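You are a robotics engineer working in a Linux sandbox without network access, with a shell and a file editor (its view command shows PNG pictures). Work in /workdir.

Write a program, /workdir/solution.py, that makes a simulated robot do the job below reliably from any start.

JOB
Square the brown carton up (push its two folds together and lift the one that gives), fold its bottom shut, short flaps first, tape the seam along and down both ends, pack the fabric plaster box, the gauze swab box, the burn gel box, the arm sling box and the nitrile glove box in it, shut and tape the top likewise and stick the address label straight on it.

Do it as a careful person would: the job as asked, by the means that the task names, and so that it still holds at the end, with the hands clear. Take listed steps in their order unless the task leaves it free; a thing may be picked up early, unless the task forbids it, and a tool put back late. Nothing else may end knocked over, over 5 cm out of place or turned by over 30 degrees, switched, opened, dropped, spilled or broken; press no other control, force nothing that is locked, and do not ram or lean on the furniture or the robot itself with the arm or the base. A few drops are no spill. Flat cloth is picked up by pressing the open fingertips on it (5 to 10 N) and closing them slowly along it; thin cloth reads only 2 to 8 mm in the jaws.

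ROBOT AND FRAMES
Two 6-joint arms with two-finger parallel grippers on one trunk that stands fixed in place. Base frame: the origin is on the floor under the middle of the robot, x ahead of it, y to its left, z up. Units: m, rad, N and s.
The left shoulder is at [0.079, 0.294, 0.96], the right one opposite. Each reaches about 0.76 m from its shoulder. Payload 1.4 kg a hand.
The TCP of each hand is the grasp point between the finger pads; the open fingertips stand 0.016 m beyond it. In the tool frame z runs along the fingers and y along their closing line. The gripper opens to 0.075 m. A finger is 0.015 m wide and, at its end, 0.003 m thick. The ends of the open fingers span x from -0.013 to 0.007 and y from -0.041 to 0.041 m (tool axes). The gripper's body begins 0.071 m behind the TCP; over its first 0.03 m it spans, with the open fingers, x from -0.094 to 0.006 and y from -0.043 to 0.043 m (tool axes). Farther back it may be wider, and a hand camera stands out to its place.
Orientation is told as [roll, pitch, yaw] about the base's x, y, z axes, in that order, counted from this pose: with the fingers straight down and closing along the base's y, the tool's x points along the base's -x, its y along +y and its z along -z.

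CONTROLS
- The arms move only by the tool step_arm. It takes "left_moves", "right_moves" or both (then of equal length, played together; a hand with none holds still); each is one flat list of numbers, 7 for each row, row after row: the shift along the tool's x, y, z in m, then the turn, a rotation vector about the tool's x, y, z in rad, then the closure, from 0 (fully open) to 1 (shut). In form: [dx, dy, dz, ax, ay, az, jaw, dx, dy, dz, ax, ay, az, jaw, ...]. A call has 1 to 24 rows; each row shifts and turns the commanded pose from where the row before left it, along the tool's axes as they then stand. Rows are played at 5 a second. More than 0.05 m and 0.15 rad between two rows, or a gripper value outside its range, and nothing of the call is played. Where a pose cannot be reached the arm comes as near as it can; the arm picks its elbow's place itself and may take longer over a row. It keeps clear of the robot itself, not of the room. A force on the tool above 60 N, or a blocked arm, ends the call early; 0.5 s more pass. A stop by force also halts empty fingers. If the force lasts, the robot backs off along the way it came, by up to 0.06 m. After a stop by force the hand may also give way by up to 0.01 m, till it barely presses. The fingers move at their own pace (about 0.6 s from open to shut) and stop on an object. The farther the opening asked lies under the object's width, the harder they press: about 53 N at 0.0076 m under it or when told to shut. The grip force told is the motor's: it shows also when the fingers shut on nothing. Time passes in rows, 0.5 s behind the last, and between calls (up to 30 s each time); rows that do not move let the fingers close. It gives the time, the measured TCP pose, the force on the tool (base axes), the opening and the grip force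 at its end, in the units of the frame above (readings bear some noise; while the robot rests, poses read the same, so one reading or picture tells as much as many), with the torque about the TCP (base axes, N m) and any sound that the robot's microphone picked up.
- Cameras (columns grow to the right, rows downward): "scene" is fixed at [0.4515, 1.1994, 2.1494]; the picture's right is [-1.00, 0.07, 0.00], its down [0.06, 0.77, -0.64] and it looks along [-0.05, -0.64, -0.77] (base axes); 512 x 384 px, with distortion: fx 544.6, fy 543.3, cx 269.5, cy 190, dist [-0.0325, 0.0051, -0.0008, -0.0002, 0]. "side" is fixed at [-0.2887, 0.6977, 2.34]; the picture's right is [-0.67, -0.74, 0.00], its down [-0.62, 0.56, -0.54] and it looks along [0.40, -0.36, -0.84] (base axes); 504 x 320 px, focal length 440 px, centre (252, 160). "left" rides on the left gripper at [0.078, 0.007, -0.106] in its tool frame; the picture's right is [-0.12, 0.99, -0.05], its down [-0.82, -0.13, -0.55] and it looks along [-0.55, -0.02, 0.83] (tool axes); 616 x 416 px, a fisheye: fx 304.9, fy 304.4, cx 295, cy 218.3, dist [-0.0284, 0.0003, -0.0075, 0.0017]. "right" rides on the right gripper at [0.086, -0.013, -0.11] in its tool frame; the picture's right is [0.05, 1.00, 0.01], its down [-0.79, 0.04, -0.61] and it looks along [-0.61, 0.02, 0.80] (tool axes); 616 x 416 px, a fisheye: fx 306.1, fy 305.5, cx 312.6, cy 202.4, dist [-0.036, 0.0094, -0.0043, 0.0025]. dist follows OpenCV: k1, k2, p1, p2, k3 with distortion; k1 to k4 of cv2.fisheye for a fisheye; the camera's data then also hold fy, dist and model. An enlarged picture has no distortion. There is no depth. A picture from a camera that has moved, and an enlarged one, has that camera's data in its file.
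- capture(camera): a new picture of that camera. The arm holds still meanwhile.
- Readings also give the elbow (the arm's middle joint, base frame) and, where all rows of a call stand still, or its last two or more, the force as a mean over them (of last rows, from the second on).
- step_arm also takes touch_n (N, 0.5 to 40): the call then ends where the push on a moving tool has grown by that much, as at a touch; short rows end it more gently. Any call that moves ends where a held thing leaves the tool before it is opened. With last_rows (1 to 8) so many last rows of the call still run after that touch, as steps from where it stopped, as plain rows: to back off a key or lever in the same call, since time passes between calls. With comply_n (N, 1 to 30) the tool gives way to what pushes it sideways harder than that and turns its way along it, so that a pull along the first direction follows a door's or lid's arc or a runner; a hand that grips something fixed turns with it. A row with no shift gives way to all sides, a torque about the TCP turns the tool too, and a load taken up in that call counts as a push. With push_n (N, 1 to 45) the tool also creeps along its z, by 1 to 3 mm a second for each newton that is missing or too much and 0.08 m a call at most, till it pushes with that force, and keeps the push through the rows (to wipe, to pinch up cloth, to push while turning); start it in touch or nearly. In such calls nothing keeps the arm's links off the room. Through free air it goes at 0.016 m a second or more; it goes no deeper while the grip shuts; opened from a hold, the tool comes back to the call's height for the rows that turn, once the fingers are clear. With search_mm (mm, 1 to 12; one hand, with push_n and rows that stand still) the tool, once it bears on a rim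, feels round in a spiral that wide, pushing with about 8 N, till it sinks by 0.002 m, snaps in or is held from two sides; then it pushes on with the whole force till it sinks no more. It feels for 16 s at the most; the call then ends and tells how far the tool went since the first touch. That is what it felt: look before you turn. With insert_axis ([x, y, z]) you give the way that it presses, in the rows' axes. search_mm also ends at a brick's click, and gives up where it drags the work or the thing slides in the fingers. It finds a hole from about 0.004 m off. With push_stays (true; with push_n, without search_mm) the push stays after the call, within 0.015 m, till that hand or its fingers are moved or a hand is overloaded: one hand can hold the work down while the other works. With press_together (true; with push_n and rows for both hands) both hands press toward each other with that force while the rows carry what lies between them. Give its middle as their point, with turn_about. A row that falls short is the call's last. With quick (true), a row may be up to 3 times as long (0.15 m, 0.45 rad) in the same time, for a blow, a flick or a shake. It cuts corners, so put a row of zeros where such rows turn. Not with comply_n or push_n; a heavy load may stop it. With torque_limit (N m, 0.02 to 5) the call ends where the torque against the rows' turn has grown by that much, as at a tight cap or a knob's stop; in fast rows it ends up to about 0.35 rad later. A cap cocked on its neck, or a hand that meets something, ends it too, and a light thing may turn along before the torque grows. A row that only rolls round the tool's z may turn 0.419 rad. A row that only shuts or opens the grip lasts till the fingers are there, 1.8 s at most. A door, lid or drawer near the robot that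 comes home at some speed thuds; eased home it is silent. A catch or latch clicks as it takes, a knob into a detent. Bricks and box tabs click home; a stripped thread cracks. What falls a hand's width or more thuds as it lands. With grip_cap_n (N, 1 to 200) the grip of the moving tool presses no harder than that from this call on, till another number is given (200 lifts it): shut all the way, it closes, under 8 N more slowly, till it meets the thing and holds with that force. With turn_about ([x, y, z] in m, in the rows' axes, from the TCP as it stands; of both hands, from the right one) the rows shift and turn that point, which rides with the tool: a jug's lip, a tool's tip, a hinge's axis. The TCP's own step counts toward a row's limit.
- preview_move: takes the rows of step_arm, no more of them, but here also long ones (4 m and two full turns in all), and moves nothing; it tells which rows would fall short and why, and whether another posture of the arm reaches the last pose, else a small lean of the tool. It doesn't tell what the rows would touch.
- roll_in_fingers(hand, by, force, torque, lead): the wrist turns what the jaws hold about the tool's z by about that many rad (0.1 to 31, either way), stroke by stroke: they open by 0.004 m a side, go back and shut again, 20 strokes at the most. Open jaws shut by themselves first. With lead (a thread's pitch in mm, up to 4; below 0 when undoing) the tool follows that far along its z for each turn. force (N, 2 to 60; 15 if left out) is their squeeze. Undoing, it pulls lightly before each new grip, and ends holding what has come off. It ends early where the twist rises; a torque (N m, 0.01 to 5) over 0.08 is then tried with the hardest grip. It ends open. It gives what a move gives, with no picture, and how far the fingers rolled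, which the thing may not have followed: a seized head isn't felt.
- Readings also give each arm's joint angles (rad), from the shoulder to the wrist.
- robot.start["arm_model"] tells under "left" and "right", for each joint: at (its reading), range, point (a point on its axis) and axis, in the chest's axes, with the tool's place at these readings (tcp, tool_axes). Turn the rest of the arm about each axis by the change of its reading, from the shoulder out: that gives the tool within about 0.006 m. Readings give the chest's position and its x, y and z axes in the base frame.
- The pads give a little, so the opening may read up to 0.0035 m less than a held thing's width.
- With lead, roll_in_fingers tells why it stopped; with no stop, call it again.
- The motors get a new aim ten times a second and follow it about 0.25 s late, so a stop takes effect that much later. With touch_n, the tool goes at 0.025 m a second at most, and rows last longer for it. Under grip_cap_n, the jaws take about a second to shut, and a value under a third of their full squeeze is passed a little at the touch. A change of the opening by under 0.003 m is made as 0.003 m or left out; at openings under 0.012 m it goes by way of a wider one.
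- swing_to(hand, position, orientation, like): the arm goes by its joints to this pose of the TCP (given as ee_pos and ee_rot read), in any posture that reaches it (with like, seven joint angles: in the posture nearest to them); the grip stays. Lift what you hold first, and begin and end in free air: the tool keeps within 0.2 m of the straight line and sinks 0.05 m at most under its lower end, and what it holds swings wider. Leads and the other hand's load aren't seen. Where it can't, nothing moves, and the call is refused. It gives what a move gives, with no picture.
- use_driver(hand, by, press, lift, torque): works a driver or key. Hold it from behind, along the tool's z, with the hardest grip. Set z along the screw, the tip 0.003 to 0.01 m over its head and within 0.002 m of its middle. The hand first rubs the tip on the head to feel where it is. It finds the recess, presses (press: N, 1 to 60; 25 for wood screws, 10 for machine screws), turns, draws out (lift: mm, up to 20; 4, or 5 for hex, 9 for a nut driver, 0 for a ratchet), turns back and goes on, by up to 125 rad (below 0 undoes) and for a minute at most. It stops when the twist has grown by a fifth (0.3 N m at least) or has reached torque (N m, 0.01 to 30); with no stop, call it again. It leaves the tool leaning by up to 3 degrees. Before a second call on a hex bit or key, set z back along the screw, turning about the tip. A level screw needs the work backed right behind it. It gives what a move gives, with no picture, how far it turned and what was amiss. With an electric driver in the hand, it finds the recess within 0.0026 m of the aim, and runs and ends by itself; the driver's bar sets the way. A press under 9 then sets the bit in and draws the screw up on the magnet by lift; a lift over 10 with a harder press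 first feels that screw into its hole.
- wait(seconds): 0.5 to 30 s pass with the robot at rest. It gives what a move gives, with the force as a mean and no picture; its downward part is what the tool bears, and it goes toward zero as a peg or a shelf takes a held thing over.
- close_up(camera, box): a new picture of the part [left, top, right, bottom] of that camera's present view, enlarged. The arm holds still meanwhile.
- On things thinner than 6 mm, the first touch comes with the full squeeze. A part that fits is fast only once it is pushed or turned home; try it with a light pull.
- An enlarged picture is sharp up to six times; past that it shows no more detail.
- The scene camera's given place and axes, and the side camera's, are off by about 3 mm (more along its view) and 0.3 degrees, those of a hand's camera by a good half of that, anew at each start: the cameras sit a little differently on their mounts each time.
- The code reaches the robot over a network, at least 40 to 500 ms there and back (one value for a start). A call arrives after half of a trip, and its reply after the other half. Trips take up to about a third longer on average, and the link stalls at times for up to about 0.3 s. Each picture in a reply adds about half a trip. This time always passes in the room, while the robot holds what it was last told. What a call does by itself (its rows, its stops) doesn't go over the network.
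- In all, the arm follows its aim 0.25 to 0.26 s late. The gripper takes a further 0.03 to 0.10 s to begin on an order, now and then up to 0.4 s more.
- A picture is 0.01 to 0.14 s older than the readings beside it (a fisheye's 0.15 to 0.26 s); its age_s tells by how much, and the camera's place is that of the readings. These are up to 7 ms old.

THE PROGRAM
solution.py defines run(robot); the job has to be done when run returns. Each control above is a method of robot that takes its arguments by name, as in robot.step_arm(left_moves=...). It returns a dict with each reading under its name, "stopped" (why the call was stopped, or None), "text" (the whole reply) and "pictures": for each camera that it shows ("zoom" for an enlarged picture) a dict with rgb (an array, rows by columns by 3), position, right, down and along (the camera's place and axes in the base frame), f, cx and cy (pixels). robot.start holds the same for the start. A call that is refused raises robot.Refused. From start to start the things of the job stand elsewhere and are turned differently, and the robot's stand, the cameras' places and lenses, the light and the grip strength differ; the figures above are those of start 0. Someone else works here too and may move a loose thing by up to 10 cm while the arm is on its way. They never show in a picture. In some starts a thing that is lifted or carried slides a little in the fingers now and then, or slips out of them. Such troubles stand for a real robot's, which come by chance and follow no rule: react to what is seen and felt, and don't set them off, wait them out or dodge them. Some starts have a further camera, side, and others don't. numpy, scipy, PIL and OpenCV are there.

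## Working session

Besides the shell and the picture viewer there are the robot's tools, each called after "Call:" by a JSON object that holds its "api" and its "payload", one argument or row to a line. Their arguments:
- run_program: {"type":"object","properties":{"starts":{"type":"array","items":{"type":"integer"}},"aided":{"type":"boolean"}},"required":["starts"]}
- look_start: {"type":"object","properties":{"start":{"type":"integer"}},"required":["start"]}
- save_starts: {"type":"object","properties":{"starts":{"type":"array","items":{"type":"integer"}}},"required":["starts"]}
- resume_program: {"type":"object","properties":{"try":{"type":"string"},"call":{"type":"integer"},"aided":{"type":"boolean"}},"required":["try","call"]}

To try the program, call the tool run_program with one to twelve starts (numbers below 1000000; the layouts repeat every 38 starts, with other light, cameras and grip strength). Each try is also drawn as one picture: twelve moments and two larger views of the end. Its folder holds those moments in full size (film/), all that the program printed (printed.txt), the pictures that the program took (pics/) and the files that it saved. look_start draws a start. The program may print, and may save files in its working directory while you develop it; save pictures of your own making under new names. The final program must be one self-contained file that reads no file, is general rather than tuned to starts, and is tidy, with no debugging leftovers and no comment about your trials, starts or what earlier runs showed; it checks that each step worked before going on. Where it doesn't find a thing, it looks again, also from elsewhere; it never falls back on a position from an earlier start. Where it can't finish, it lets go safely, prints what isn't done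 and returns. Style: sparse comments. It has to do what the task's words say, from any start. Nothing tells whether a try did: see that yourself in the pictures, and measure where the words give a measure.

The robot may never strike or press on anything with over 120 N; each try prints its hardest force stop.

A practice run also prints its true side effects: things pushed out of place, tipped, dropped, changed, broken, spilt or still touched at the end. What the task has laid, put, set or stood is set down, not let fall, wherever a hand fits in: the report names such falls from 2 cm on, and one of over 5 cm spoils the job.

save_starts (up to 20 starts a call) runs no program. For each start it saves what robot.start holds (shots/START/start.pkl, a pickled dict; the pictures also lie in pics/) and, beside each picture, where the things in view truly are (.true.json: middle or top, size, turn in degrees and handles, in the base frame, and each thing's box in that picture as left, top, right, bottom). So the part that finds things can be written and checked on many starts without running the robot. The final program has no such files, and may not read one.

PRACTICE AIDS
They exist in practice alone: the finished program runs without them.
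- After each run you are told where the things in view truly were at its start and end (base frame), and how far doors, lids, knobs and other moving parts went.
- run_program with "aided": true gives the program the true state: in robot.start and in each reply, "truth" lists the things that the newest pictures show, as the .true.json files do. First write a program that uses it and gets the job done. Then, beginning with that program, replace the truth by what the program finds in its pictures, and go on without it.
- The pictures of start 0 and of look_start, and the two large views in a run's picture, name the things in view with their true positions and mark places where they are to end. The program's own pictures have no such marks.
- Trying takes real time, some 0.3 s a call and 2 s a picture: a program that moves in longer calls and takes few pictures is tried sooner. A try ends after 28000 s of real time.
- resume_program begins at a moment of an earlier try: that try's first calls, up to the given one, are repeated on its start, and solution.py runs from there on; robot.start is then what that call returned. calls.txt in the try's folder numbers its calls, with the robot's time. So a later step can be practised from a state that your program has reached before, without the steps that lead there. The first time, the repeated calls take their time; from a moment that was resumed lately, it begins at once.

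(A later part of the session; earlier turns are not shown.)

```bash
cd /workdir; ls runs/156_start525 runs/157_start525; cat runs/156_start525/printed.txt; cat dev/t1.py; cat dev/t3.py
```

```text
runs/156_start525:
calls.txt
film
film.png
pics
printed.txt
solution.py

runs/157_start525:
calls.txt
ck_0.pkl
ck_1.pkl
ck_10.pkl
ck_11.pkl
ck_12.pkl
ck_13.pkl
ck_14.pkl
ck_15.pkl
ck_16.pkl
ck_17.pkl
ck_18.pkl
ck_19.pkl
ck_2.pkl
ck_20.pkl
ck_21.pkl
ck_22.pkl
ck_3.pkl
ck_4.pkl
ck_5.pkl
ck_6.pkl
ck_7.pkl
ck_8.pkl
ck_9.pkl
ck_cal.pkl
film
film.png
fit
log.txt
pics
printed.txt
s_1278_scene.png
s_177_scene.png
s_189_scene.png
s_849_scene.png
solution.py
true.txt
views.pkl
who.txt
trouble: there is no room to push the carton's folds
trouble: there is no room to push the carton's folds
trouble: a pose was out of reach
trouble: there is no room to move the carton
trouble: there is no room to move the carton
trouble: there is no room to move the carton
trouble: there is no room to move the carton
Stopped, because there is no room to move the carton. Not done: fold the bottom's short flaps, fold the bottom's long flaps, tape the bottom, make room, turn the carton over, pack the boxes, fold the top's short flaps, fold the top's long flaps, tape the top, stick the label on, put the tape gun back, take the hands away.
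from lib import *
import json
rig,w,lay_=pickle.load(open('/workdir/runs/157_start525/ck_5.pkl','rb'))
rig4,w4,_=pickle.load(open('/workdir/runs/157_start525/ck_4.pkl','rb'))
def views(ns):
    out=[]
    for n in ns:
        p=f'/workdir/runs/156_start525/pics/{n}_zoom'; d=json.load(open(p+'.json')); d['rgb']=cv2.imread(p+'.png')[...,::-1]
        name=min(rig.fixed,key=lambda k:norm(rig.fixed[k].told[:3,3]-d['position'])); v=View(name,d); v.T,v.cast=rig.fixed[name].T,rig.fixed[name].cast; out.append(v)
    return out
for ns,c in (((267,268),w4.carton),((274,275),w4.carton),((297,298),w.carton),((307,308),w.carton),((336,337),w.carton),((351,352),w.carton)):
    vs=views(ns); best=max((fit(vs,replace(c,shear=rad(s),T=nudged(c.T,(dx,dy,0,0))),doubt(0.014,0.1,0.1,0.03)) for s in (82,90) for dx,dy in ((0,0),(-.02,0),(0,-.02),(-.02,-.02))),key=lambda p:p[1])
    f,s=fit(vs,best[0],doubt(0.006,0.05,0.1,0.03)); print(ns,round(s,2),folds(f),mm(f.T[:3,3]),round(np.degrees(yaw_of(f.T[:,0]))), gs(Mouth(f).ground()) if ns[0]>280 else '')
print(gs(Mouth(w.carton).ground()),gs(lay_.folding[-1]))
from lib import *
rig0,w0,lay0=pickle.load(open('/workdir/runs/154_start474/ck_8.pkl','rb'))
w=IdealBench(18); rig=w.rig
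for k in ('things','zones','table','top','walls','area','homes'): setattr(w,k,getattr(w0,k))
lay0.rig,lay0.bench=rig,w
for words,step in steps_of(rig,w,lay0)[8:]:
    try: step(); print(words,gs(w.gun.T))
    except Failed as e: print('FAIL',words,e,where(e)); break
```

View /workdir/runs/156_start525/film.png

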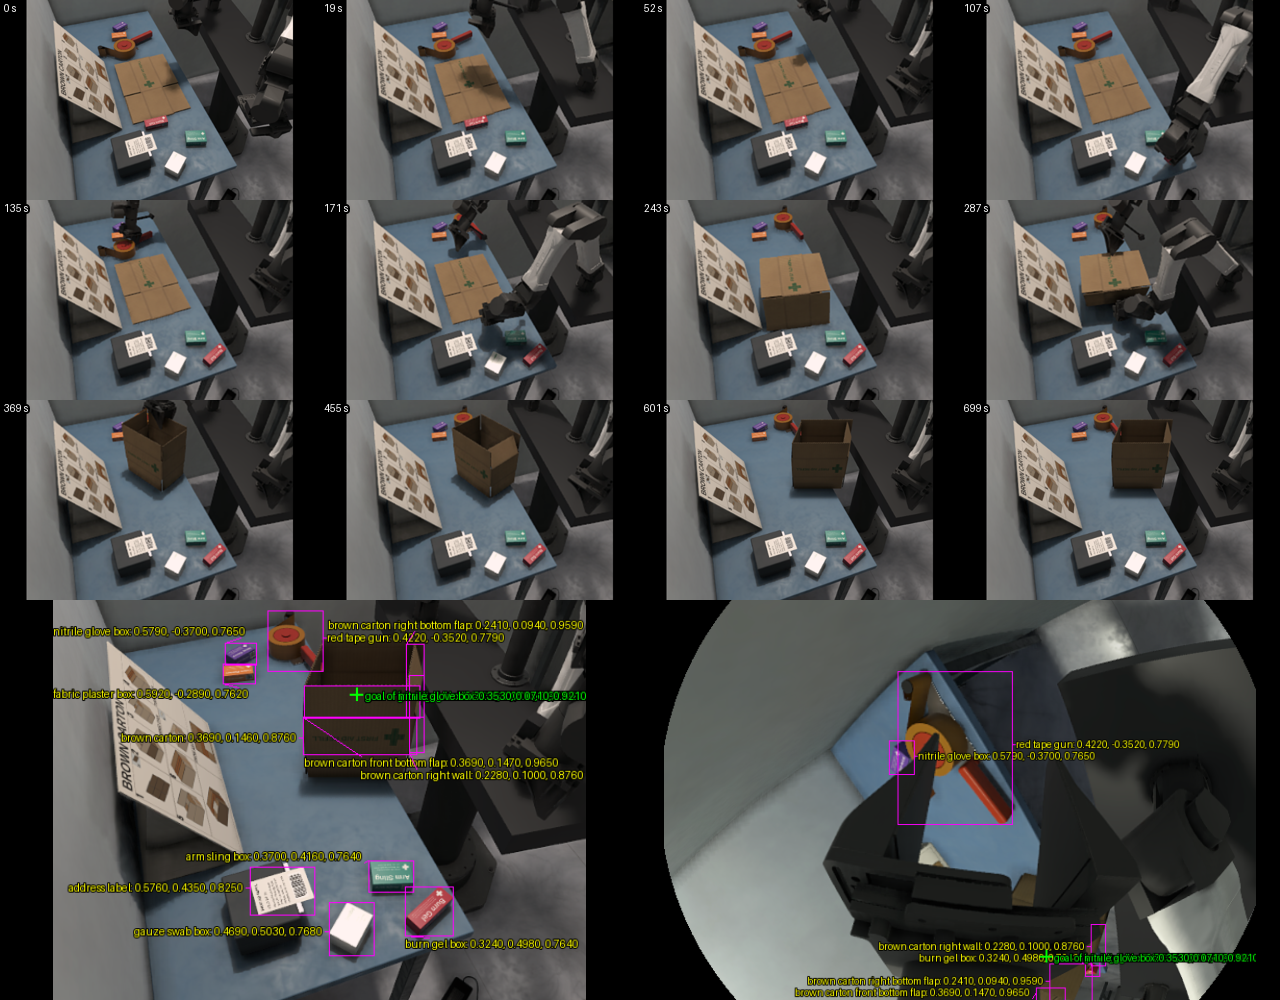

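```bash
cd /workdir; cat src/20_rig.py; cat dev/lib.py | head -150
```

```text
# ---------------------------------------------------------------- moving

OPEN_WIDTH = 0.075
JAW_STEP = 0.003
MOST_ROWS = 24
TIP = vec(0.005, 0, 0.016)


@dataclass
class Aim:
    """A true tool pose, the opening, and the force that a point of the tool is to exert there."""
    T: np.ndarray
    gap: float = None
    push: np.ndarray = field(default_factory=lambda: np.zeros(3))
    point: np.ndarray = field(default_factory=lambda: TIP)


class Hand(Arm):
    """An arm with its calibration, its last order and its last readings."""

    def __init__(self, name, start):
        model = start["arm_model"][name]
        super().__init__(vec(*model["point"][0][:2], model["point"][1][2]) + start["chest position"])
        self.name, self.side = name, 1 if name == "left" else -1
        self.offset, self.shift, self.flex, self.stiction = np.zeros(6), np.zeros(3), FLEX, STICTION
        self.heading, self.trim = np.zeros(6), np.zeros(6)
        self.carry()
        self.read(start)
        self.order, self.adrift = self.told, False
        self.goal = Aim(self.T, OPEN_WIDTH)
        self.lens = View(name, start["pictures"][name])
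        self.mount = inv(self.told) @ self.lens.told

    def read(self, reply):
        angles = Rotation.from_euler("xyz", reply[self.name + "_ee_rot"])
        self.told = pose(reply[self.name + "_ee_pos"] + self.shift, angles.as_matrix() @ DOWN)
        self.q = self.joints(self.told)[0]
        self.gap, self.squeeze = reply[self.name + "_gripper_width"], reply[self.name + "_finger_force"]

    def carry(self, thing=None, hold=pose()):
        """Note what the hand holds, and the tool's pose in that thing's frame."""
        self.thing, self.hold = thing, hold
        self.held = placed(inv(hold), thing.balls()) if thing else np.zeros((0, 4))
        self.load = (thing.mass if thing else 0.0, inv(hold)[:3, 3])

    @property
    def busy(self):
        return bool(self.thing or self.goal.push.any() or self.gap > 0.0015 and self.squeeze > 2)

    @property
    def emptied(self):
        return bool(self.thing) and (self.squeeze < 1 or self.gap < self.thing.least_gap)

    @property
    def strain(self):
        """Joint torques from outside, as the joints' lag behind their order shows them."""
        return (self.q - self.joints(self.order)[0] + self.heading * self.stiction) * STIFFNESS

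    @property
    def true_q(self):
        return self.q + self.offset + self.flex * (self.own_weight(self.q) + self.strain)

    @property
    def T(self):
        return self.tool(self.true_q)

    def balls(self, q, gap=None):
        shoulder, elbow, pitch, _, _, tcp = self.links(q)
        tool = np.vstack([tool_balls(self.gap if gap is None else gap), self.held])
        return np.concatenate([placed(T, part) for T, part in zip((tcp, shoulder, elbow, pitch), (tool, *LIMBS))], axis=-2)

    def clearance(self, q, obstacles, gap=None, enough=0.05):
        balls = self.balls(q, gap)
        tool, shoulder = balls[:, 2:2 * len(FINGER) + len(PALM):4], inv(self.links(q)[0])
        own = OWN_ARM.distance(tool[..., :3] @ shoulder[:, :3, :3].mT + shoulder[:, None, :3, 3]) - tool[..., 3]
        return np.minimum(clearance(balls, obstacles, enough), own.min(axis=1))

    def obstacle(self, T=None, gap=None):
        balls = self.balls(self.true_q if T is None else self.joints(T)[0], gap)
        return Cluster(balls[(balls[:, 3] > 0.009) | (np.arange(len(balls)) % 3 == 0)])

    def weight(self, q):
        return self.torques(q, self.load[1], -9.81 * self.load[0] * Z)

    def weigh(self, centre):
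        """The mass that hangs at a point of the tool."""
        per_kilo = self.torques(self.q, centre, -9.81 * Z) / (STICTION * STIFFNESS)
        return per_kilo @ (self.strain / (STICTION * STIFFNESS)) / (per_kilo @ per_kilo)

    def levers(self, point):
        return np.column_stack([self.torques(self.q, point, axis) for axis in (X, Y, Z)])

    @property
    def miss(self):
        return at(self.goal.T, self.goal.point) - at(self.T, self.goal.point)

    def lacking(self):
        """The force that would take the tool's point to its goal."""
        levers = self.levers(self.goal.point)
        return np.linalg.solve(levers.T / STIFFNESS @ levers + np.eye(3) / 1500, self.miss)

    def orders(self, aims):
        """Poses to command so that the soft, sticky joints reach the aims."""
        out, last = [], self.joints(self.goal.T)[0]
        for goal in aims:
            q = self.joints(goal.T)[0]
            self.heading = np.clip(self.heading + (q - last) / 0.003, -1, 1)
            outside = self.weight(q) - self.torques(q, goal.point, goal.push)
            motor = q - self.offset - self.flex * (self.own_weight(q) + outside)
            motor += self.heading * self.stiction + self.trim - outside / STIFFNESS
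            out.append(self.tool(np.clip(motor, LOW + 0.004, HIGH - 0.004)))
            last = q
        return out

    def row(self, order, goal):
        step = inv(self.order) @ order
        self.order, self.goal = order, goal
        return [*step[:3, 3], *log(step[:3, :3]), np.clip(1 - goal.gap / OPEN_WIDTH, 0, 1)]

    def halt(self, gap):
        """After a stop, the measured pose is the commanded one."""
        self.order, self.heading, self.adrift = self.told, np.zeros(6), True
        self.goal = Aim(self.T, gap)


def rows_of(start, aims, counts):
    """Aims for single rows: so many for each leg of the way."""
    out = []
    for goal, count in zip(aims, counts):
        goal = replace(goal, gap=start.gap if goal.gap is None else goal.gap)
        for share in np.arange(1, count + 1) / count:
            out.append(replace(goal, T=between(start.T, goal.T, share),
                               push=start.push + share * (goal.push - start.push)))
        start = goal
    return out


class Rig:
    """The robot, moved in true coordinates."""

    def __init__(self, robot):
        self.robot, self.heard = robot, ""
        self.left, self.right = self.hands = [Hand(name, robot.start) for name in ("left", "right")]
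        self.fixed = {name: View(name, data) for name, data in robot.start["pictures"].items()
                      if name in ("scene", "side")}
        grey = np.vstack([hand.balls(hand.q) for hand in self.hands])
        grey = grey[grey[:, 3] > 0.009, :3]
        for view in (*self.fixed.values(), self.left.lens, self.right.lens):
            if view.sees(grey).sum() > 10:
                view.cast = np.median(view.tones_at(view.pixels(grey[view.sees(grey)])), axis=0) * (0, 1, 1)

    def other(self, hand):
        return self.right if hand is self.left else self.left

    def call(self, name, **arguments):
        reply = getattr(self.robot, name)(**arguments)
        for hand in self.hands:
            if hand.name + "_ee_pos" in reply:
                hand.read(reply)
        self.heard += " " + str(reply.get("heard", ""))
        return reply

    def hears(self, sound):
        """Whether the sound came since this was last asked."""
        heard, self.heard = self.heard, ""
        return sound in heard

    def move(self, ways, speed=0.15, spin=0.55, rest=0, **options):
        """Move hands along their lists of aims, leg by leg together."""
        ways = {hand: [a if isinstance(a, Aim) else Aim(a) for a in way] for hand, way in ways.items()}
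        legs = max(map(len, ways.values()))
        counts = np.ones(legs + rest, int)
        for hand, way in ways.items():
            way += way[-1:] * (len(counts) - len(way))
            for k, (a, b) in enumerate(zip([hand.goal] + way, way)):
                far, angle = apart(a.T, b.T)
                counts[k] = max(counts[k], np.ceil(5 * max(far / speed, angle / spin, norm(b.push - a.push) / 8) - 1e-6))
        rows = {hand: rows_of(hand.goal, way, counts) for hand, way in ways.items()}
        orders = {hand: hand.orders(rows[hand]) for hand in ways}
        steps = []
        for k in range(counts.sum()):
            spans = {hand: (orders[hand][k - 1] if k else hand.order, orders[hand][k]) for hand in ways}
            parts = int(max(np.max(vec(*apart(*span)) / (0.049, 0.148)) for span in spans.values())) + 1
            steps += [{hand: (between(*spans[hand], (i + 1) / parts), rows[hand][k]) for hand in ways}
                      for i in range(parts)]
        for first in range(0, len(steps), MOST_ROWS):
            played = self.play(steps[first:first + MOST_ROWS], options)
            for hand in ways:
                if hand.emptied:
                    raise Failed("the %s has slipped out of the fingers" % hand.thing.name)
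            if played is not None:
                return self.move({hand: [step[hand][1] for step in steps[first + played:]] for hand in ways}, speed, spin, **options)

    def play(self, steps, options):
        """Send rows. A row that falls short is the last one. After a false alarm, returns how many were played whole."""
        steps = [{hand: (hand.order, hand.goal) for hand in steps[0]}] + steps
        gripped = {hand: hand.gap for hand in steps[0] if hand.goal.gap == 0 and hand.gap > 0.001}
        moves = {hand.name + "_moves": [float(x) for step in steps[1:] for x in hand.row(*step[hand])] for hand in steps[0]}
        reply = self.call("step_arm", **moves, **options)
        for name, row, short in re.findall(r"(left|right) hand out of reach\D*(\d+)(?:.*short by ([\d.]+) m)?", reply["text"]):
            for hand, (order, goal) in steps[int(row)].items():
                if hand.name == name:
                    last, before = steps[int(row) - 1][hand]
                    share = min(1, float(short or 0) / (apart(order, last)[0] + 1e-6))
                    hand.order, hand.goal = between(order, last, share), replace(goal, T=between(goal.T, before.T, share))
                    hand.adrift = True
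                elif hand.order is steps[-1][hand][0]:
                    hand.order, hand.goal = order, goal
        if reply["stopped"]:
            k = np.argmin([sum(np.dot(apart(hand.T, goal.T), (1, 0.1)) + abs(hand.gap - goal.gap) for hand, (_, goal) in step.items())
                           for step in steps])
            for hand, (_, goal) in steps[k].items():
                hand.halt(goal.gap)
            if "held thing" not in reply["stopped"] or any(hand.gap < 0.6 * gap for hand, gap in gripped.items()):
                raise Failed("a move was stopped: %s" % reply["stopped"])
            return min(k, len(steps) - 2)
        if any(apart(hand.order, order)[0] > 0.012 for hand, (order, _) in steps[-1].items()):
            raise Balked("a pose was out of reach")
        return None

    def go(self, hand, *aims, **how):
        self.move({hand: aims}, **how)

    def lead(self, ways, most, sliding=False, lag=np.inf):
        """Move against a resistance, making up the force that lacks (when sliding, across the push). Returns the legs done within a lag."""
        extra, done = {hand: np.zeros(3) for hand in ways}, 0
        for done, aims in enumerate(zip(*ways.values()), 1):
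            for hand, goal in zip(ways, aims):
                extra[hand] -= sliding * unit(goal.push) * (extra[hand] @ unit(goal.push))
                extra[hand] *= most / max(norm(extra[hand]), most)
            self.move({hand: [replace(goal, push=goal.push + extra[hand])] for hand, goal in zip(ways, aims)}, 0.05)
            for hand in ways:
                extra[hand] += 0.8 * hand.lacking()
            if all(norm(hand.miss) > lag for hand in ways):
                break
        return done

    def grip(self, hand, gap, force=200):
        if gap > hand.gap:
            self.go(hand, replace(hand.goal, gap=gap), rest=1)
        self.go(hand, replace(hand.goal, gap=gap), rest=3 if force == 200 else 7, grip_cap_n=force)
        return hand.gap

    def grip_gently(self, hand, width):
        """Close on something frail by one least step of the jaws, from ever nearer, till it is held. A capped grip overshoots."""
        end = width - 0.0005
        for enough in np.linspace(3.4, 2.4, 7):
            self.go(hand, *[replace(hand.goal, gap=end + more) for more in (0.015, 0.015, JAW_STEP)], rest=2)
            end = hand.gap - JAW_STEP
            self.go(hand, replace(hand.goal, gap=end + 0.0008), rest=2)
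            if hand.squeeze > enough:
                return hand.gap
            end -= (4.6 - hand.squeeze) / 3500
        return 0.0

    def settle(self, hand, within=0.0015, point=TIP):
        """Take out what is left of the error, in free air."""
        for _ in range(3):
            if not within < norm(at(hand.T, point) - at(hand.goal.T, point)) < 0.018:
                break
            miss = hand.joints(hand.goal.T)[0] - hand.true_q
            short = miss * hand.heading > 0
            hand.trim += np.clip(miss, -0.05, 0.05) * (short | (np.abs(miss) > hand.stiction))
            hand.heading = np.where(~short & (np.abs(miss) > 0.003), 0.6 * np.sign(miss), hand.heading)
            self.go(hand, hand.goal, rest=1)

    def swing(self, hand, T):
        """Go by the joints; this also makes the commanded pose known again."""
        hand.trim = np.zeros(6)
        goal = Aim(T, hand.goal.gap)
        order = hand.orders([goal])[0]
        angles = Rotation.from_matrix(order[:3, :3] @ DOWN).as_euler("xyz")
        try:
            reply = self.call("swing_to", hand=hand.name, position=(order[:3, 3] - hand.shift).tolist(),
                              orientation=angles.tolist())
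        except self.robot.Refused:
            return False
        if reply["stopped"]:
            hand.halt(goal.gap)
            return False
        hand.order, hand.goal, hand.adrift = order, goal, False
        return True

    def camera(self, name):
        """The named camera's lens at its present, true pose."""
        for hand in self.hands:
            hand.lens.T = hand.T @ hand.mount
        camera = self.fixed.get(name) or getattr(self, name).lens
        camera.arms = [hand.obstacle() for hand in self.hands]
        return camera

    def look(self, name, points=None):
        """A whole picture, or an enlarged one of the part that holds the points (None if out of view)."""
        camera = self.camera(name)
        if points is None:
            view = View(name, self.call("capture", camera=name)["pictures"][name])
        else:
            pixels = camera.pixels(points)
            low, high = np.maximum(pixels.min(axis=0) - 3, 0), np.minimum(pixels.max(axis=0) + 3, camera.size)
            if np.any(high - low < 12):
                return None
            try:
                reply = self.call("close_up", camera=name, box=[int(x) for x in (*low, *high)])
            except self.robot.Refused:
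                return None
            view = View(name, reply["pictures"]["zoom"])
        view.T, view.cast, view.arms = camera.T, camera.cast, camera.arms
        return view
import glob, os, pickle, time, sys, json
for _f in sorted(glob.glob('/workdir/src/[0-9]*.py')): exec(compile(open(_f).read(),_f,'exec'))
np.set_printoptions(precision=3,suppress=True,linewidth=200)
A=np.array; NOTES=[]; KEEP=[0]
import warnings; warnings.filterwarnings('ignore','Optimal rotation')
def yaw_of(v): return np.arctan2(v[1], v[0])
def _felt(self, point=TIP):
    trust = 1 / (STICTION * STIFFNESS)
    return np.linalg.lstsq(self.levers(point) * trust[:, None], (self.strain - self.weight(self.q)) * trust)[0]
Hand.felt=_felt
def say(*a):
    with open('log.txt','a') as f: print(*a,file=f)
def callers(f=None):
    f=f or sys._getframe(1); out=[]
    while f:
        if '/src/' in f.f_code.co_filename and '20_' not in f.f_code.co_filename and '90_' not in f.f_code.co_filename: out.append('%s:%d'%(f.f_code.co_name,f.f_lineno))
        f=f.f_back
    return '<'.join(out[:3])
def where(e):
    import traceback; return '<'.join('%s:%d'%(t.name,t.lineno) for t in traceback.extract_tb(e.__traceback__)[::-1] if '/src/' in t.filename and t.name not in('feasible','move','go','<lambda>'))
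_Rig=Rig
class Rig(_Rig):
    def __init__(s,robot):
        s.n=0; s.T={}; s.fresh=[]; s.t=0; s.take(robot.start); super().__init__(robot)
    def take(s,r):
        s.t=r.get('t',s.t)
        if r.get('truth'):
            s.fresh=s.fresh*KEEP[0]+[t['name'] for t in r['truth']]
            s.T.update({t['name'].replace('brown carton ',''):t for t in r['truth']})
        for k in r:
            if 'heard' in k and r[k]!='rip': say(s.n,'SOUND',r[k])
    def look(s,name,points=None): return super().look(name,points) if s.robot else s.camera(name)
    def call(s,name,**k):
        if s.robot is None:
            s.n+=1
            for h in s.hands:
                if name=='swing_to' and k['hand']==h.name: h.order=pose(k['position']+h.shift,Rotation.from_euler('xyz',k['orientation']).as_matrix()@DOWN)
                if h.name+'_moves' in k: h.gap=max((1-k[h.name+'_moves'][-1])*OPEN_WIDTH,h.thing.size[1] if isinstance(h.thing,(Box,Gun)) else 0); h.squeeze=5*bool(h.thing)
            s.heard='rip snap'; return {'stopped':None,'text':''}
        try: r=super().call(name,**k)
        except s.robot.Refused as e: say(s.n,'refused',name,e); raise
        s.n+=1; s.take(r)
        s.line=[s.n,name,callers(),r.get('heard') or '']+[l for l in r.get('text','').split('\n') if name=='step_arm' and not l.startswith(('left_','right_','t:','chest','heard','truth')) and 'joints allow' not in l and not l.startswith('stops so')]
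        if s.line[4:]: say(s.n,'TEXT',callers(),*[l.replace('out of reach, approached as far as the arm can','OOR')[:170] for l in s.line[4:]])
        if name!='step_arm': s.who()
        if 't' in r: s.last={a:b for a,b in r.items() if a not in('pictures','truth')}
        if r['stopped']: say(s.n,'stopped',r['stopped'],callers())
        if TR and name=='step_arm' and s.n>=TR['after']:
            n=s.n; txt=TR['fn']() if TR['fn'] else ''
            for cam in TR['cams']:
                c=s.camera(cam); p=TR['p']() if callable(TR['p']) else TR['p']
                v=s.look(cam,A(p)+TR['r']*A([[1,.7,0],[-1,-.7,0],[1,-.7,0],[-1,.7,0]])@c.T[:3,:3].T) if cam in s.fixed else s.look(cam)
                im=cv2.resize((255*(v.rgb[...,::-1]/255.)**.7).astype(np.uint8),(TR['w'],TR['w']*3//4),interpolation=cv2.INTER_AREA); cv2.putText(im,str(n),(2,12),0,.45,(0,255,255),1); TR['ims'].append(im)
            if txt: print(n,txt)
            globals()['MOST_ROWS']=TR['rows']
            if len(TR['ims'])>=TR['most']: untrace(); raise Failed('trace done')
        return r
    def move(s,ways,*a_,**k):
        for h,w in ways.items():
            if not len(w): NOTES.append('empty way '+callers()); continue
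            q,m=h.joints(A([a.T if isinstance(a,Aim) else a for a in w]))
            if m.min()<-0.005: NOTES.append('limit %s %s J%d %.2f'%(h.name[0],callers(),np.minimum(q-LOW,HIGH-q)[m.argmin()].argmin()+1,m.min()))
        try: super().move(ways,*a_,**k); s.ideal()
        finally: s.robot and s.who(*ways)
    def who(s,*hs):
        with open('who.txt','a') as f: print(*s.line,*['%s%s g%.1f F%s e%s'%(h.name[0],mm(h.T[:3,3]),h.gap*1000,h.felt(h.goal.point).round(1),mm(h.miss)) for h in hs],file=f)
        if hs and sum(n.endswith('flap') for n in set(s.fresh))>1:
            c=true_carton(s,False); m=Mouth(c); Rm=np.c_[m.along,m.out,Z]
            with open('true.txt','a') as f: print(s.n,s.line[2].split('<')[0],re.sub(r'\[ +','[',re.sub(' +',' ',' '.join(map(str,[folds(c),'mid',mm(m.middle),'yaw %.0f tilt %.0f'%(np.degrees(yaw_of(m.out)),np.degrees(np.arccos(min(1,abs(c.T[2,2]))))),*['|%s%s%s F%s'%(h.name[0],*mm((at(h.T,[(0,y,0.016) for y in (-h.gap/2,h.gap/2)])-m.middle)@Rm),(h.felt(h.goal.point)@Rm).round(1)) for h in hs]])))),file=f)
    def grip(s,h,gap,force=200):
        g=super().grip(h,gap,force); f=sys._getframe(1)
        return g if s.robot else CARD if f.f_code.co_name=='pinch_card' else f.f_locals['thing'].size[1] if f.f_code.co_name=='take' else g
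    def grip_gently(s,h,w):
        if not s.robot: s.grip(h,w); return w
        n=s.n; g=super().grip_gently(h,w); say(s.n,'GENTLE est %.1f got %.1f %.1fN tries %d'%(w*1e3,g*1e3,h.squeeze,(s.n-n)/2)); return g
    def swing(s,h,T): r=super().swing(h,T); s.ideal(); return r
    def ideal(s):
        for h in s.hands*(s.robot is None):
            q=h.joints(h.goal.T)[0]; h.q=h.joints(h.order)[0]-h.heading*h.stiction+(h.weight(q)-h.torques(q,h.goal.point,h.goal.push))/STIFFNESS; h.told=h.tool(h.q)
    def snap(s,p,r=0.2,cam='scene',tag=None):
        c=s.camera(cam); v=s.look(cam,A(p)+r*A([[1,.7,0],[-1,-.7,0],[1,-.7,0],[-1,.7,0]])@c.T[:3,:3].T)
        if v and s.robot: cv2.imwrite(f's_{s.n:03d}_{tag or cam}.png',v.rgb[...,::-1])
        return v
    def ang(s):
        return ' '.join(''.join(w[0] for w in n.split()[:2])+'=%d'%t['now'] for n,t in sorted(s.T.items()) if 'now' in t and t['name'] in s.fresh)
    def save(s,tag,*more):
        if s.robot is None: return
        rb=s.robot; s.robot=None; pickle.dump((s,*more),open(f'ck_{tag}.pkl','wb')); s.robot=rb
Bench.slack=0.
def load(robot,run,tag):
    o=pickle.load(open(glob.glob(f'/workdir/runs/{run}*/ck_{tag}.pkl')[0],'rb')); o[0].robot=robot; o[0].heard=''
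    if robot: o[0].take(robot.start)
    for h in o[0].hands: h.__dict__.setdefault('held',np.zeros((0,4)))
    if not hasattr(h,'park'): choose_parking(o[0],[])
    fix_cast(o[0])
    if len(o)>1:
        o[1].__dict__.setdefault('taped',set()); o[1].__dict__.setdefault('lost',set()); z=o[1].zones
        o[1].__dict__.setdefault('homes',{GUN.name:o[2].home} if len(o)>2 and hasattr(o[2],'home') else {})
        if isinstance(z,list): o[1].zones={u:[b for a,b in z if a==u] for u,_ in z}
    return o if len(o)>1 else o[0]
def tpose(t): return pose(t['centre'],turn(Z,rad(t['yaw'])))
def wire(im,v,T,size,col=(0,255,255),sc=1):
    c=A(list(product((-.5,.5),repeat=3)))
    for i in range(8):
        for j in range(i):
            if np.abs(c[i]-c[j]).sum()==1:
                uv=v.pixels(at(T,np.linspace(c[i],c[j],6)*size)); cv2.polylines(im,[(((uv+.5)*sc-.5)*8).astype(np.int32)],False,col,1,cv2.LINE_AA,3)
def grid(ims,cols,out='/workdir/view/a.png',sc=1):
    h=max(i.shape[0] for i in ims); w=max(i.shape[1] for i in ims); M=np.zeros((-(-len(ims)//cols)*h,cols*w,3),np.uint8)
    for k,i in enumerate(ims): M[(k//cols)*h:(k//cols)*h+i.shape[0],(k%cols)*w:(k%cols)*w+i.shape[1]]=i
    cv2.imwrite(out,M if sc==1 else cv2.resize(M,None,fx=sc,fy=sc,interpolation=cv2.INTER_AREA))
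def ortho(v,T,x0,x1,y0,y1,res=0.0005,step=0.02):
    xs=np.arange(x0,x1,res); ys=np.arange(y1,y0,-res); P=np.stack([*np.meshgrid(xs,ys),np.zeros((len(ys),len(xs)))],-1)
    uv=v.pixels(at(T,P)).astype(np.float32); im=cv2.remap(v.rgb[...,::-1],uv[...,0],uv[...,1],cv2.INTER_LINEAR)
    im=(255*(im/255.)**0.6).astype(np.uint8)
    if step:
        for x in np.arange(np.ceil(x0/step),x1/step)*step:
            cv2.putText(im,'%d'%round(x*1000),(int((x-x0)/res)-10,10),0,0.35,(0,255,255),1)
            for y in np.arange(np.ceil(y0/step),y1/step)*step: cv2.circle(im,(round((x-x0)/res),round((y1-y)/res)),1,(0,255,255),-1)
        for y in np.arange(np.ceil(y0/step),y1/step)*step: cv2.putText(im,'%d'%round(y*1000),(0,int((y1-y)/res)+4),0,0.35,(0,255,255),1)
    return im
BOXN=['fabric plaster box','gauze swab box','burn gel box','arm sling box','nitrile glove box']
def true_carton(b,look=True):
    P={}
    if look and b.robot is None: return b.lastc
    if look:
        p=getattr(b,'lastc',None); p=A(b.T['brown carton']['centre']) if p is None else p.T[:3,3]
        for cam in b.fixed:
            b.fresh=[]; b.look(cam,p+0.25*A([[1,.7,0],[-1,-.7,0],[1,-.7,0],[-1,.7,0]])@b.fixed[cam].T[:3,:3].T); P.update({n:t for n,t in b.T.items() if t['name'] in b.fresh})
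        for cam in (*b.fixed,'left','right'):
            if sum(n.endswith('flap') for n in P)<3: b.fresh=[]; b.look(cam); P.update({n:t for n,t in b.T.items() if t['name'] in b.fresh})
        if sum(n.endswith('flap') for n in P)<2: print('  no truth'); return b.lastc
    else: P={n:t for n,t in b.T.items() if t['name'] in b.fresh}
    sh=[t['now'] if n[0]!='b' else 180-t['now'] for n,t in P.items() if n.endswith('wall')]
    c=Carton(np.eye(4),rad(sh[0]) if sh else np.pi/2); a=[];w=[]
    for n,t in b.T.items():
        if n.endswith('flap'): c.folds[n.split()[0],TOP if 'top' in n else BOTTOM]=rad(t['now'])
    for n,t in P.items():
        if n=='brown carton': a.append(c.wall('front')[0][:3,3]); w.append(t['centre'])
        elif n.endswith('wall'): a.append(c.wall(n.split()[0])[0][:3,3]); w.append(t['centre'])
        elif n.endswith('flap'):
            F=c.flap(n.split()[0],TOP if 'top' in n else BOTTOM)[0]; a+=[F[:3,3],at(F,(0,0,FLAP/2))]; w+=[t['pivot'],t['centre']]
    a,w=A(a),A(w); Rm,e=Rotation.align_vectors(w-w.mean(0),a-a.mean(0)); Rm=Rm.as_matrix()
    c.T=pose(w.mean(0)-Rm@a.mean(0),Rm)
    if look and e/np.sqrt(len(a))>0.002: say('  true_carton resid %.3f'%(e/np.sqrt(len(a))))
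    b.lastc=c
    return c
def folds(c): return 'sh=%d '%np.degrees(c.shear)+' '.join('%s%s=%d'%(n[0],'bt'[e>0],np.degrees(a)) for (n,e),a in sorted(c.folds.items(),key=lambda k:k[0][::-1]) if abs(a)>0.04)
def draw_balls(v,balls,gam=0.55):
    im=(255*(v.rgb[...,::-1]/255.)**gam).astype(np.uint8); m=np.zeros(im.shape[:2],np.uint8)
```

```bash
cd /workdir; cat src/40_plan.py; sed -n 150,225p src/70_tape.py
```

```text
# ---------------------------------------------------------------- planning

TRUNK = [Block(pose((-0.07, 0, 0.86)), (0.44, 0.9, 0.1)), Block(pose((-0.07, 0, 0.45)), (0.36, 0.36, 0.8)),
         Block(pose((-0.044, 0.01, 1.3)), (0.08, 0.09, 0.8))]


def all_axes(step=0.22):
    """Tool axes spread evenly over the directions from straight down to a little above level."""
    out = []
    for tilt in np.arange(0, 1.75, step):
        for bearing in np.linspace(0, 2 * np.pi, max(1, round(2 * np.pi * np.sin(tilt) / step)), endpoint=False):
            lean = turn(turn(Z, bearing) @ Y, -tilt) @ DOWN
            out += list(lean @ turn(Z, np.arange(20) * np.pi / 10))
    return np.array(out)


ANY_AXES = all_axes()


def facing(direction, within):
    return ANY_AXES[ANY_AXES[:, :, 2] @ unit(direction) > np.cos(within)]


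def clinging(lean):
    """Tool axes whose fingertips do not slip on a level face, as the fingers' smooth front edges do."""
    axes = facing(-Z, lean)
    return axes[np.abs(axes[:, 2, 0]) < 0.5]


def touching(place, axes, point=TIP):
    """Tool poses that bring a point of the tool to a place."""
    return pose(place, axes) @ pose(-np.asarray(point))


def pinches(places, closing, step=0.12):
    """Tool poses at the places that close along a direction."""
    axes = aim(closing, vec(0.31, 0.47, 0.83))[:, [1, 2, 0]] @ turn(Y, np.arange(0, 2 * np.pi, step))
    axes = np.vstack([axes, axes @ turn(Z, np.pi)])
    return pose(np.reshape(places, (-1, 1, 3)), axes).reshape(-1, 4, 4)


def unease(hand, T, obstacles, gap, room=0.015):
    """Cost of tool poses for being near joint limits or obstacles; over 100 where they cannot be taken."""
    if T.size > 16 * 6000 and len(T) > 1:
        return np.concatenate([unease(hand, part, obstacles, gap, room) for part in np.array_split(T, 2)])
    q, margin = hand.joints(T)
    cost = np.where(margin > 0.05, 0.03 / np.maximum(margin, 0.05) ** 1.5 + 0.05 * norm(q[..., 4:]) ** 2, 1e4)
    usable = cost < 100
    if obstacles and usable.any():
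        clear = hand.clearance(q[usable], obstacles, gap, room)
        cost[usable] += 4 * (1 - clear / room) ** 2 + 100 * (clear < 0)
    return cost


def best_way(hand, stations, gap, liking=0.0, room=0.015, steady=3.0):
    """One pose from each station's (poses, obstacles), turning little between them. Returns the poses and their cost."""
    total, trail, last = None, [], None
    for T, obstacles in stations:
        if not len(T):
            return [], np.inf
        cost = unease(hand, T, obstacles, gap, room) + liking
        keep = np.argsort(cost)[:400]
        T, cost = T[keep], cost[keep]
        if last is None:
            total, back = cost, None
        else:
            turning = cdist(T[:, :3, :3].reshape(-1, 9), last[:, :3, :3].reshape(-1, 9)) / np.sqrt(2)
            through = total + steady * turning * (1 + 3 * turning)
            total, back = cost + through.min(axis=1), through.argmin(axis=1)
        trail.append((T, back))
        last = T
    k, way = total.argmin(), []
    for T, back in trail[::-1]:
        way.append(T[k])
        k = None if back is None else back[k]
    return way[::-1], total.min()


def feasible(plan, cost, what):
    if cost >= 100:
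        raise NoRoom("there is no room to " + what)
    return plan


def passes(check, *arguments, but=NoRoom):
    try:
        check(*arguments)
    except but:
        return False
    return True


def route(hand, start, end, obstacles, room=0.025):
    """Joint angles along a free way from start to end, or None."""
    weights = vec(0.45, 0.4, 0.35, 0.25, 0.2, 0.1)
    at_ends = np.minimum(hand.clearance(np.array([start, end]), obstacles) - 0.002, room)

    def free(q):
        needed = np.minimum((at_ends + 0.15 * cdist(q * weights, [start * weights, end * weights])).min(axis=1), room)
        return hand.clearance(q, obstacles) >= needed

    def line(a, b):
        return np.linspace(a, b, int(norm((b - a) * weights) / 0.012) + 2)

    if free(line(start, end)).all():
        return line(start, end)
    random = np.random.default_rng(0)
    backed = [hand.joints(shifted(T, up * Z) @ pose((0, 0, -back))) for T in hand.tool([start, end])
              for up, back in product((0, 0.03, 0.07, 0.14), (0, 0.03, 0.07, 0.12))]
    for count, spread in ((150, 0.3), (500, 0.55), (1200, 0.8)):
        nodes = start + random.uniform(-0.15, 1.15, (count, 1)).clip(0, 1) * (end - start)
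        nodes += random.normal(0, spread, (count, 6)) * random.uniform(0.2, 1, (count, 1))
        nodes = np.vstack([nodes.clip(LOW + 0.1, HIGH - 0.1)] + [q.clip(LOW + 0.05, HIGH - 0.05) for q, _ in backed])
        nodes = np.vstack([start, end, nodes[free(nodes) & (norm(hand.joints(hand.tool(nodes))[0] - nodes) < 1e-3)]])
        length = cdist(nodes * weights, nodes * weights) + 0.01
        checked = set()
        for _ in range(2 * count):
            far, before = dijkstra(length, indices=1, return_predecessors=True)
            if np.isinf(far[0]):
                break
            path = [0]
            while path[-1] != 1:
                path.append(before[path[-1]])
            for a, b in zip(path, path[1:]):
                if (a, b) not in checked and not free(line(nodes[a], nodes[b])).all():
                    length[a, b] = length[b, a] = 0
                    break
                checked.add((a, b))
            else:
                return np.vstack([line(nodes[a], nodes[b]) for a, b in zip(path, path[1:])])
    return route(hand, start, end, obstacles, room / 2) if room > 0.01 else None


def travel(rig, hand, T, obstacles, gap=None):
    """Take a hand through free air to a pose."""
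    if gap is not None and abs(gap - hand.goal.gap) > 0.002:
        rig.grip(hand, gap)
    obstacles = [*obstacles, *TRUNK, rig.other(hand).obstacle()]
    for room in (0.025, 0.04, 0.05):
        way = route(hand, np.clip(hand.joints(hand.goal.T)[0], LOW, HIGH), hand.joints(T)[0], obstacles, room)
        if way is None:
            break
        hand.trim = np.zeros(6)
        if hand.adrift:
            rig.swing(hand, hand.goal.T)
        try:
            rig.go(hand, *hand.tool(way[:0:-3][::-1]), speed=0.15 if hand.thing else 0.22, spin=0.7)
        except Balked:
            continue
        if hand.adrift:
            rig.swing(hand, T)
        return
    raise NoRoom("the %s arm finds no free way" % hand.name)


def way_out(hand, T, obstacles, gap=None, way=None, room=0.028):
    """Poses that lead from this one into free air, about backwards or about in a given direction."""
    leans = np.array([(0, 0, 1)] + [(r * np.cos(a), r * np.sin(a), 1) for r in (0.35, 0.9) for a in np.arange(8) * np.pi / 4])
    steps = 0.012 * leans @ aim(-T[:3, 2] if way is None else way, vec(0.31, 0.47, 0.83)).T
    poses, clear = [T], [-1.0]
    while clear[-1] < room and len(poses) < 20:
        wanted = shifted(poses[-1], steps)
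        q = hand.joints(wanted)[0].clip(LOW + 0.04, HIGH - 0.04)
        free = hand.clearance(q, obstacles, gap, room)
        k = np.argmax(free - 0.004 * norm(leans[:, :2]) - 3 * norm((hand.tool(q) - wanted)[:, :3, 3]))
        poses.append(hand.tool(q[k]))
        clear.append(free[k])
    return poses[:np.argmax(clear) + 1]


def hover(rig, hand, T, obstacles, gap=None, way=None):
    """Travel to where the way out of a pose ends. Returns the way in."""
    poses = way_out(hand, T, [*obstacles, *TRUNK], gap, way)
    travel(rig, hand, poses[-1], obstacles, gap)
    return poses[-2::-1]


def reach(rig, hand, T, obstacles, gap=None, way=None):
    rig.go(hand, *hover(rig, hand, T, obstacles, gap, way), speed=0.07)
    rig.settle(hand, 0.002)


def withdraw(rig, hand, obstacles, way=None):
    hand.trim = np.zeros(6)
    rig.go(hand, *way_out(hand, hand.goal.T, [*obstacles, *TRUNK], None, way)[1:], speed=0.085)


def make_way(rig, hand, obstacles):
    if norm((hand.goal.T - hand.park)[:3, 3]) > 0.01:
        travel(rig, hand, hand.park, obstacles)
        near, far = spots(share)
        axes = turn(mouth.along, np.arcsin(unit(near - far)[2])) @ flap_holding_axes(mouth)
        aims.append(Aim(touching((near + far) / 2 + 0.04 * mouth.along, axes), min(OPEN_WIDTH, norm(far - near)), -PIN * (0.1 + 0.9 * share) * Z))
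    above = Aim(shifted(aims[0].T, np.mean(spots(0, FLAP) - spots(0), axis=0) + 0.01 * Z), OPEN_WIDTH)
    reach(rig, left, above.T, bench.room(), OPEN_WIDTH, way=Z)
    seen = bench.confirm(mouth.carton).T @ inv(mouth.carton.T)
    above, *aims = (replace(goal, T=seen @ goal.T) for goal in (above, *aims))
    rig.lead({left: [above, *aims]}, 4, True)
    shut = Mouth(bench.carton).folded(FLAT, FLAT, FLAT)
    bench.note(bench.glance(shut, bench.carton, spread=mouth.doubt(0.005, 0.02)) or shut)
    if min(bench.gauge(flaps)) < 1.1:
        rig.go(left, *[Aim(goal.T, goal.gap) for goal in aims[::-1]], above, speed=0.04)
        raise Failed("a long flap is not held down")
    return Mouth(bench.note(Mouth(bench.carton).folded(FLAT, FLAT, FLAT)))


def brace(rig, bench):
    """Where the robot balks at bringing its arms so near each other, the left one gives the right a wider berth."""
    for berth in (0.04, 0.08, 0.2):
        goal, _ = bracing_pose(rig, Mouth(bench.carton), rig.right.hold, bench.room(Carton), berth)
        if passes(reach, rig, rig.left, shifted(goal.T, 0.008 * Z), bench.room() + [rig.right.obstacle()], STRADDLE, but=Balked):
            break
    rig.lead({rig.left: [replace(goal, push=-3 * Z), goal]}, 3, True)


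def let_go_of_top(rig, bench, way):
    rig.go(rig.left, rig.left.goal.T)
    withdraw(rig, rig.left, bench.room() + [rig.right.obstacle()], way=way)
    return passes(travel, rig, rig.left, rig.left.tool(ASIDE), bench.room())


def lay_strip(rig, bench):
    costs = taping_costs(rig, Mouth(bench.carton), bench.room(Carton, GUN))
    fetch(rig, bench, GUN, feasible(costs, costs.min(), "tape the carton"))
    travel(rig, rig.right, gun_stations(Mouth(bench.carton))[0] @ rig.right.hold, bench.room())
    rig.settle(rig.right, 0.002)
    if bench.see_held(rig.right) > 0.12:
        raise Failed("the tape gun has turned in the fingers")
    mouth = hold_long_flaps(rig, bench)
    strip = Strip(rig, mouth)
    strip.hover(strip.on(0, -HALF - TAB, lift=0.004))
    if not strip.roll(0, -HALF - TAB, -HALF - 0.008, 5):
        raise Failed("the tape does not take")
    strip.hover(strip.aim(-HALF - 0.014, 0.008, FIRST_SLANT), strip.aim(-HALF - 0.006, 0.017, FIRST_SLANT),
                strip.on(1, 0.017 - HALF, lift=0.004))
    laid = [strip.roll(1, 0.017 - HALF, -0.036, 6, 0.027)]
    feasible(None, 100 * (not let_go_of_top(rig, bench, Z + mouth.along)), "take the left hand off the seam")
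    laid.append(strip.roll(1, strip.laid + 0.005, HALF - 0.009, 7))
    strip.hover(strip.on(1, HALF - 0.011, lift=0.004), strip.aim(HALF + 0.008, 0.016, LAST_SLANT),
                strip.aim(HALF + 0.019, 0.006, LAST_SLANT), strip.on(2, HALF + 0.014, lift=0.004))
    brace(rig, bench)
    laid += [strip.roll(2, HALF + 0.014, HALF + TAB, 5), strip.cut()]
    if all(laid):
        bench.note(mouth.carton.sealed(mouth.end))
    let_go_of_top(rig, bench, Z + mouth.out)
    withdraw(rig, rig.right, bench.room(), way=Z + 0.6 * mouth.along)


def tape_seam(rig, bench, ground, by_way_of):
    mouth = Mouth(bench.carton)
    if mouth.end not in bench.carton.taped:
        check = partial(check_taping, rig, room=bench.room(Carton, GUN))
        if not (passes(check, mouth) or passes(draw_again, rig, bench, ground)
                or passes(slide, rig, bench, lambda grounds: 400 * effort(grounds, ground), (), partial(check, most=8))):
            slide(rig, bench, lambda grounds: 100 * effort(grounds, by_way_of))
            draw_again(rig, bench, ground)
        lay_strip(rig, bench)
        put_back(rig, bench, rig.right, TAPING_GRASPS)
    sprung = replace(Mouth(bench.carton).folded(1.45, 0.85, 0.6), taped=bench.carton.taped - {mouth.end})
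    if mouth.end not in bench.find(bench.carton, sprung).taped:
        raise Failed("the tape did not take all along the seam")
```

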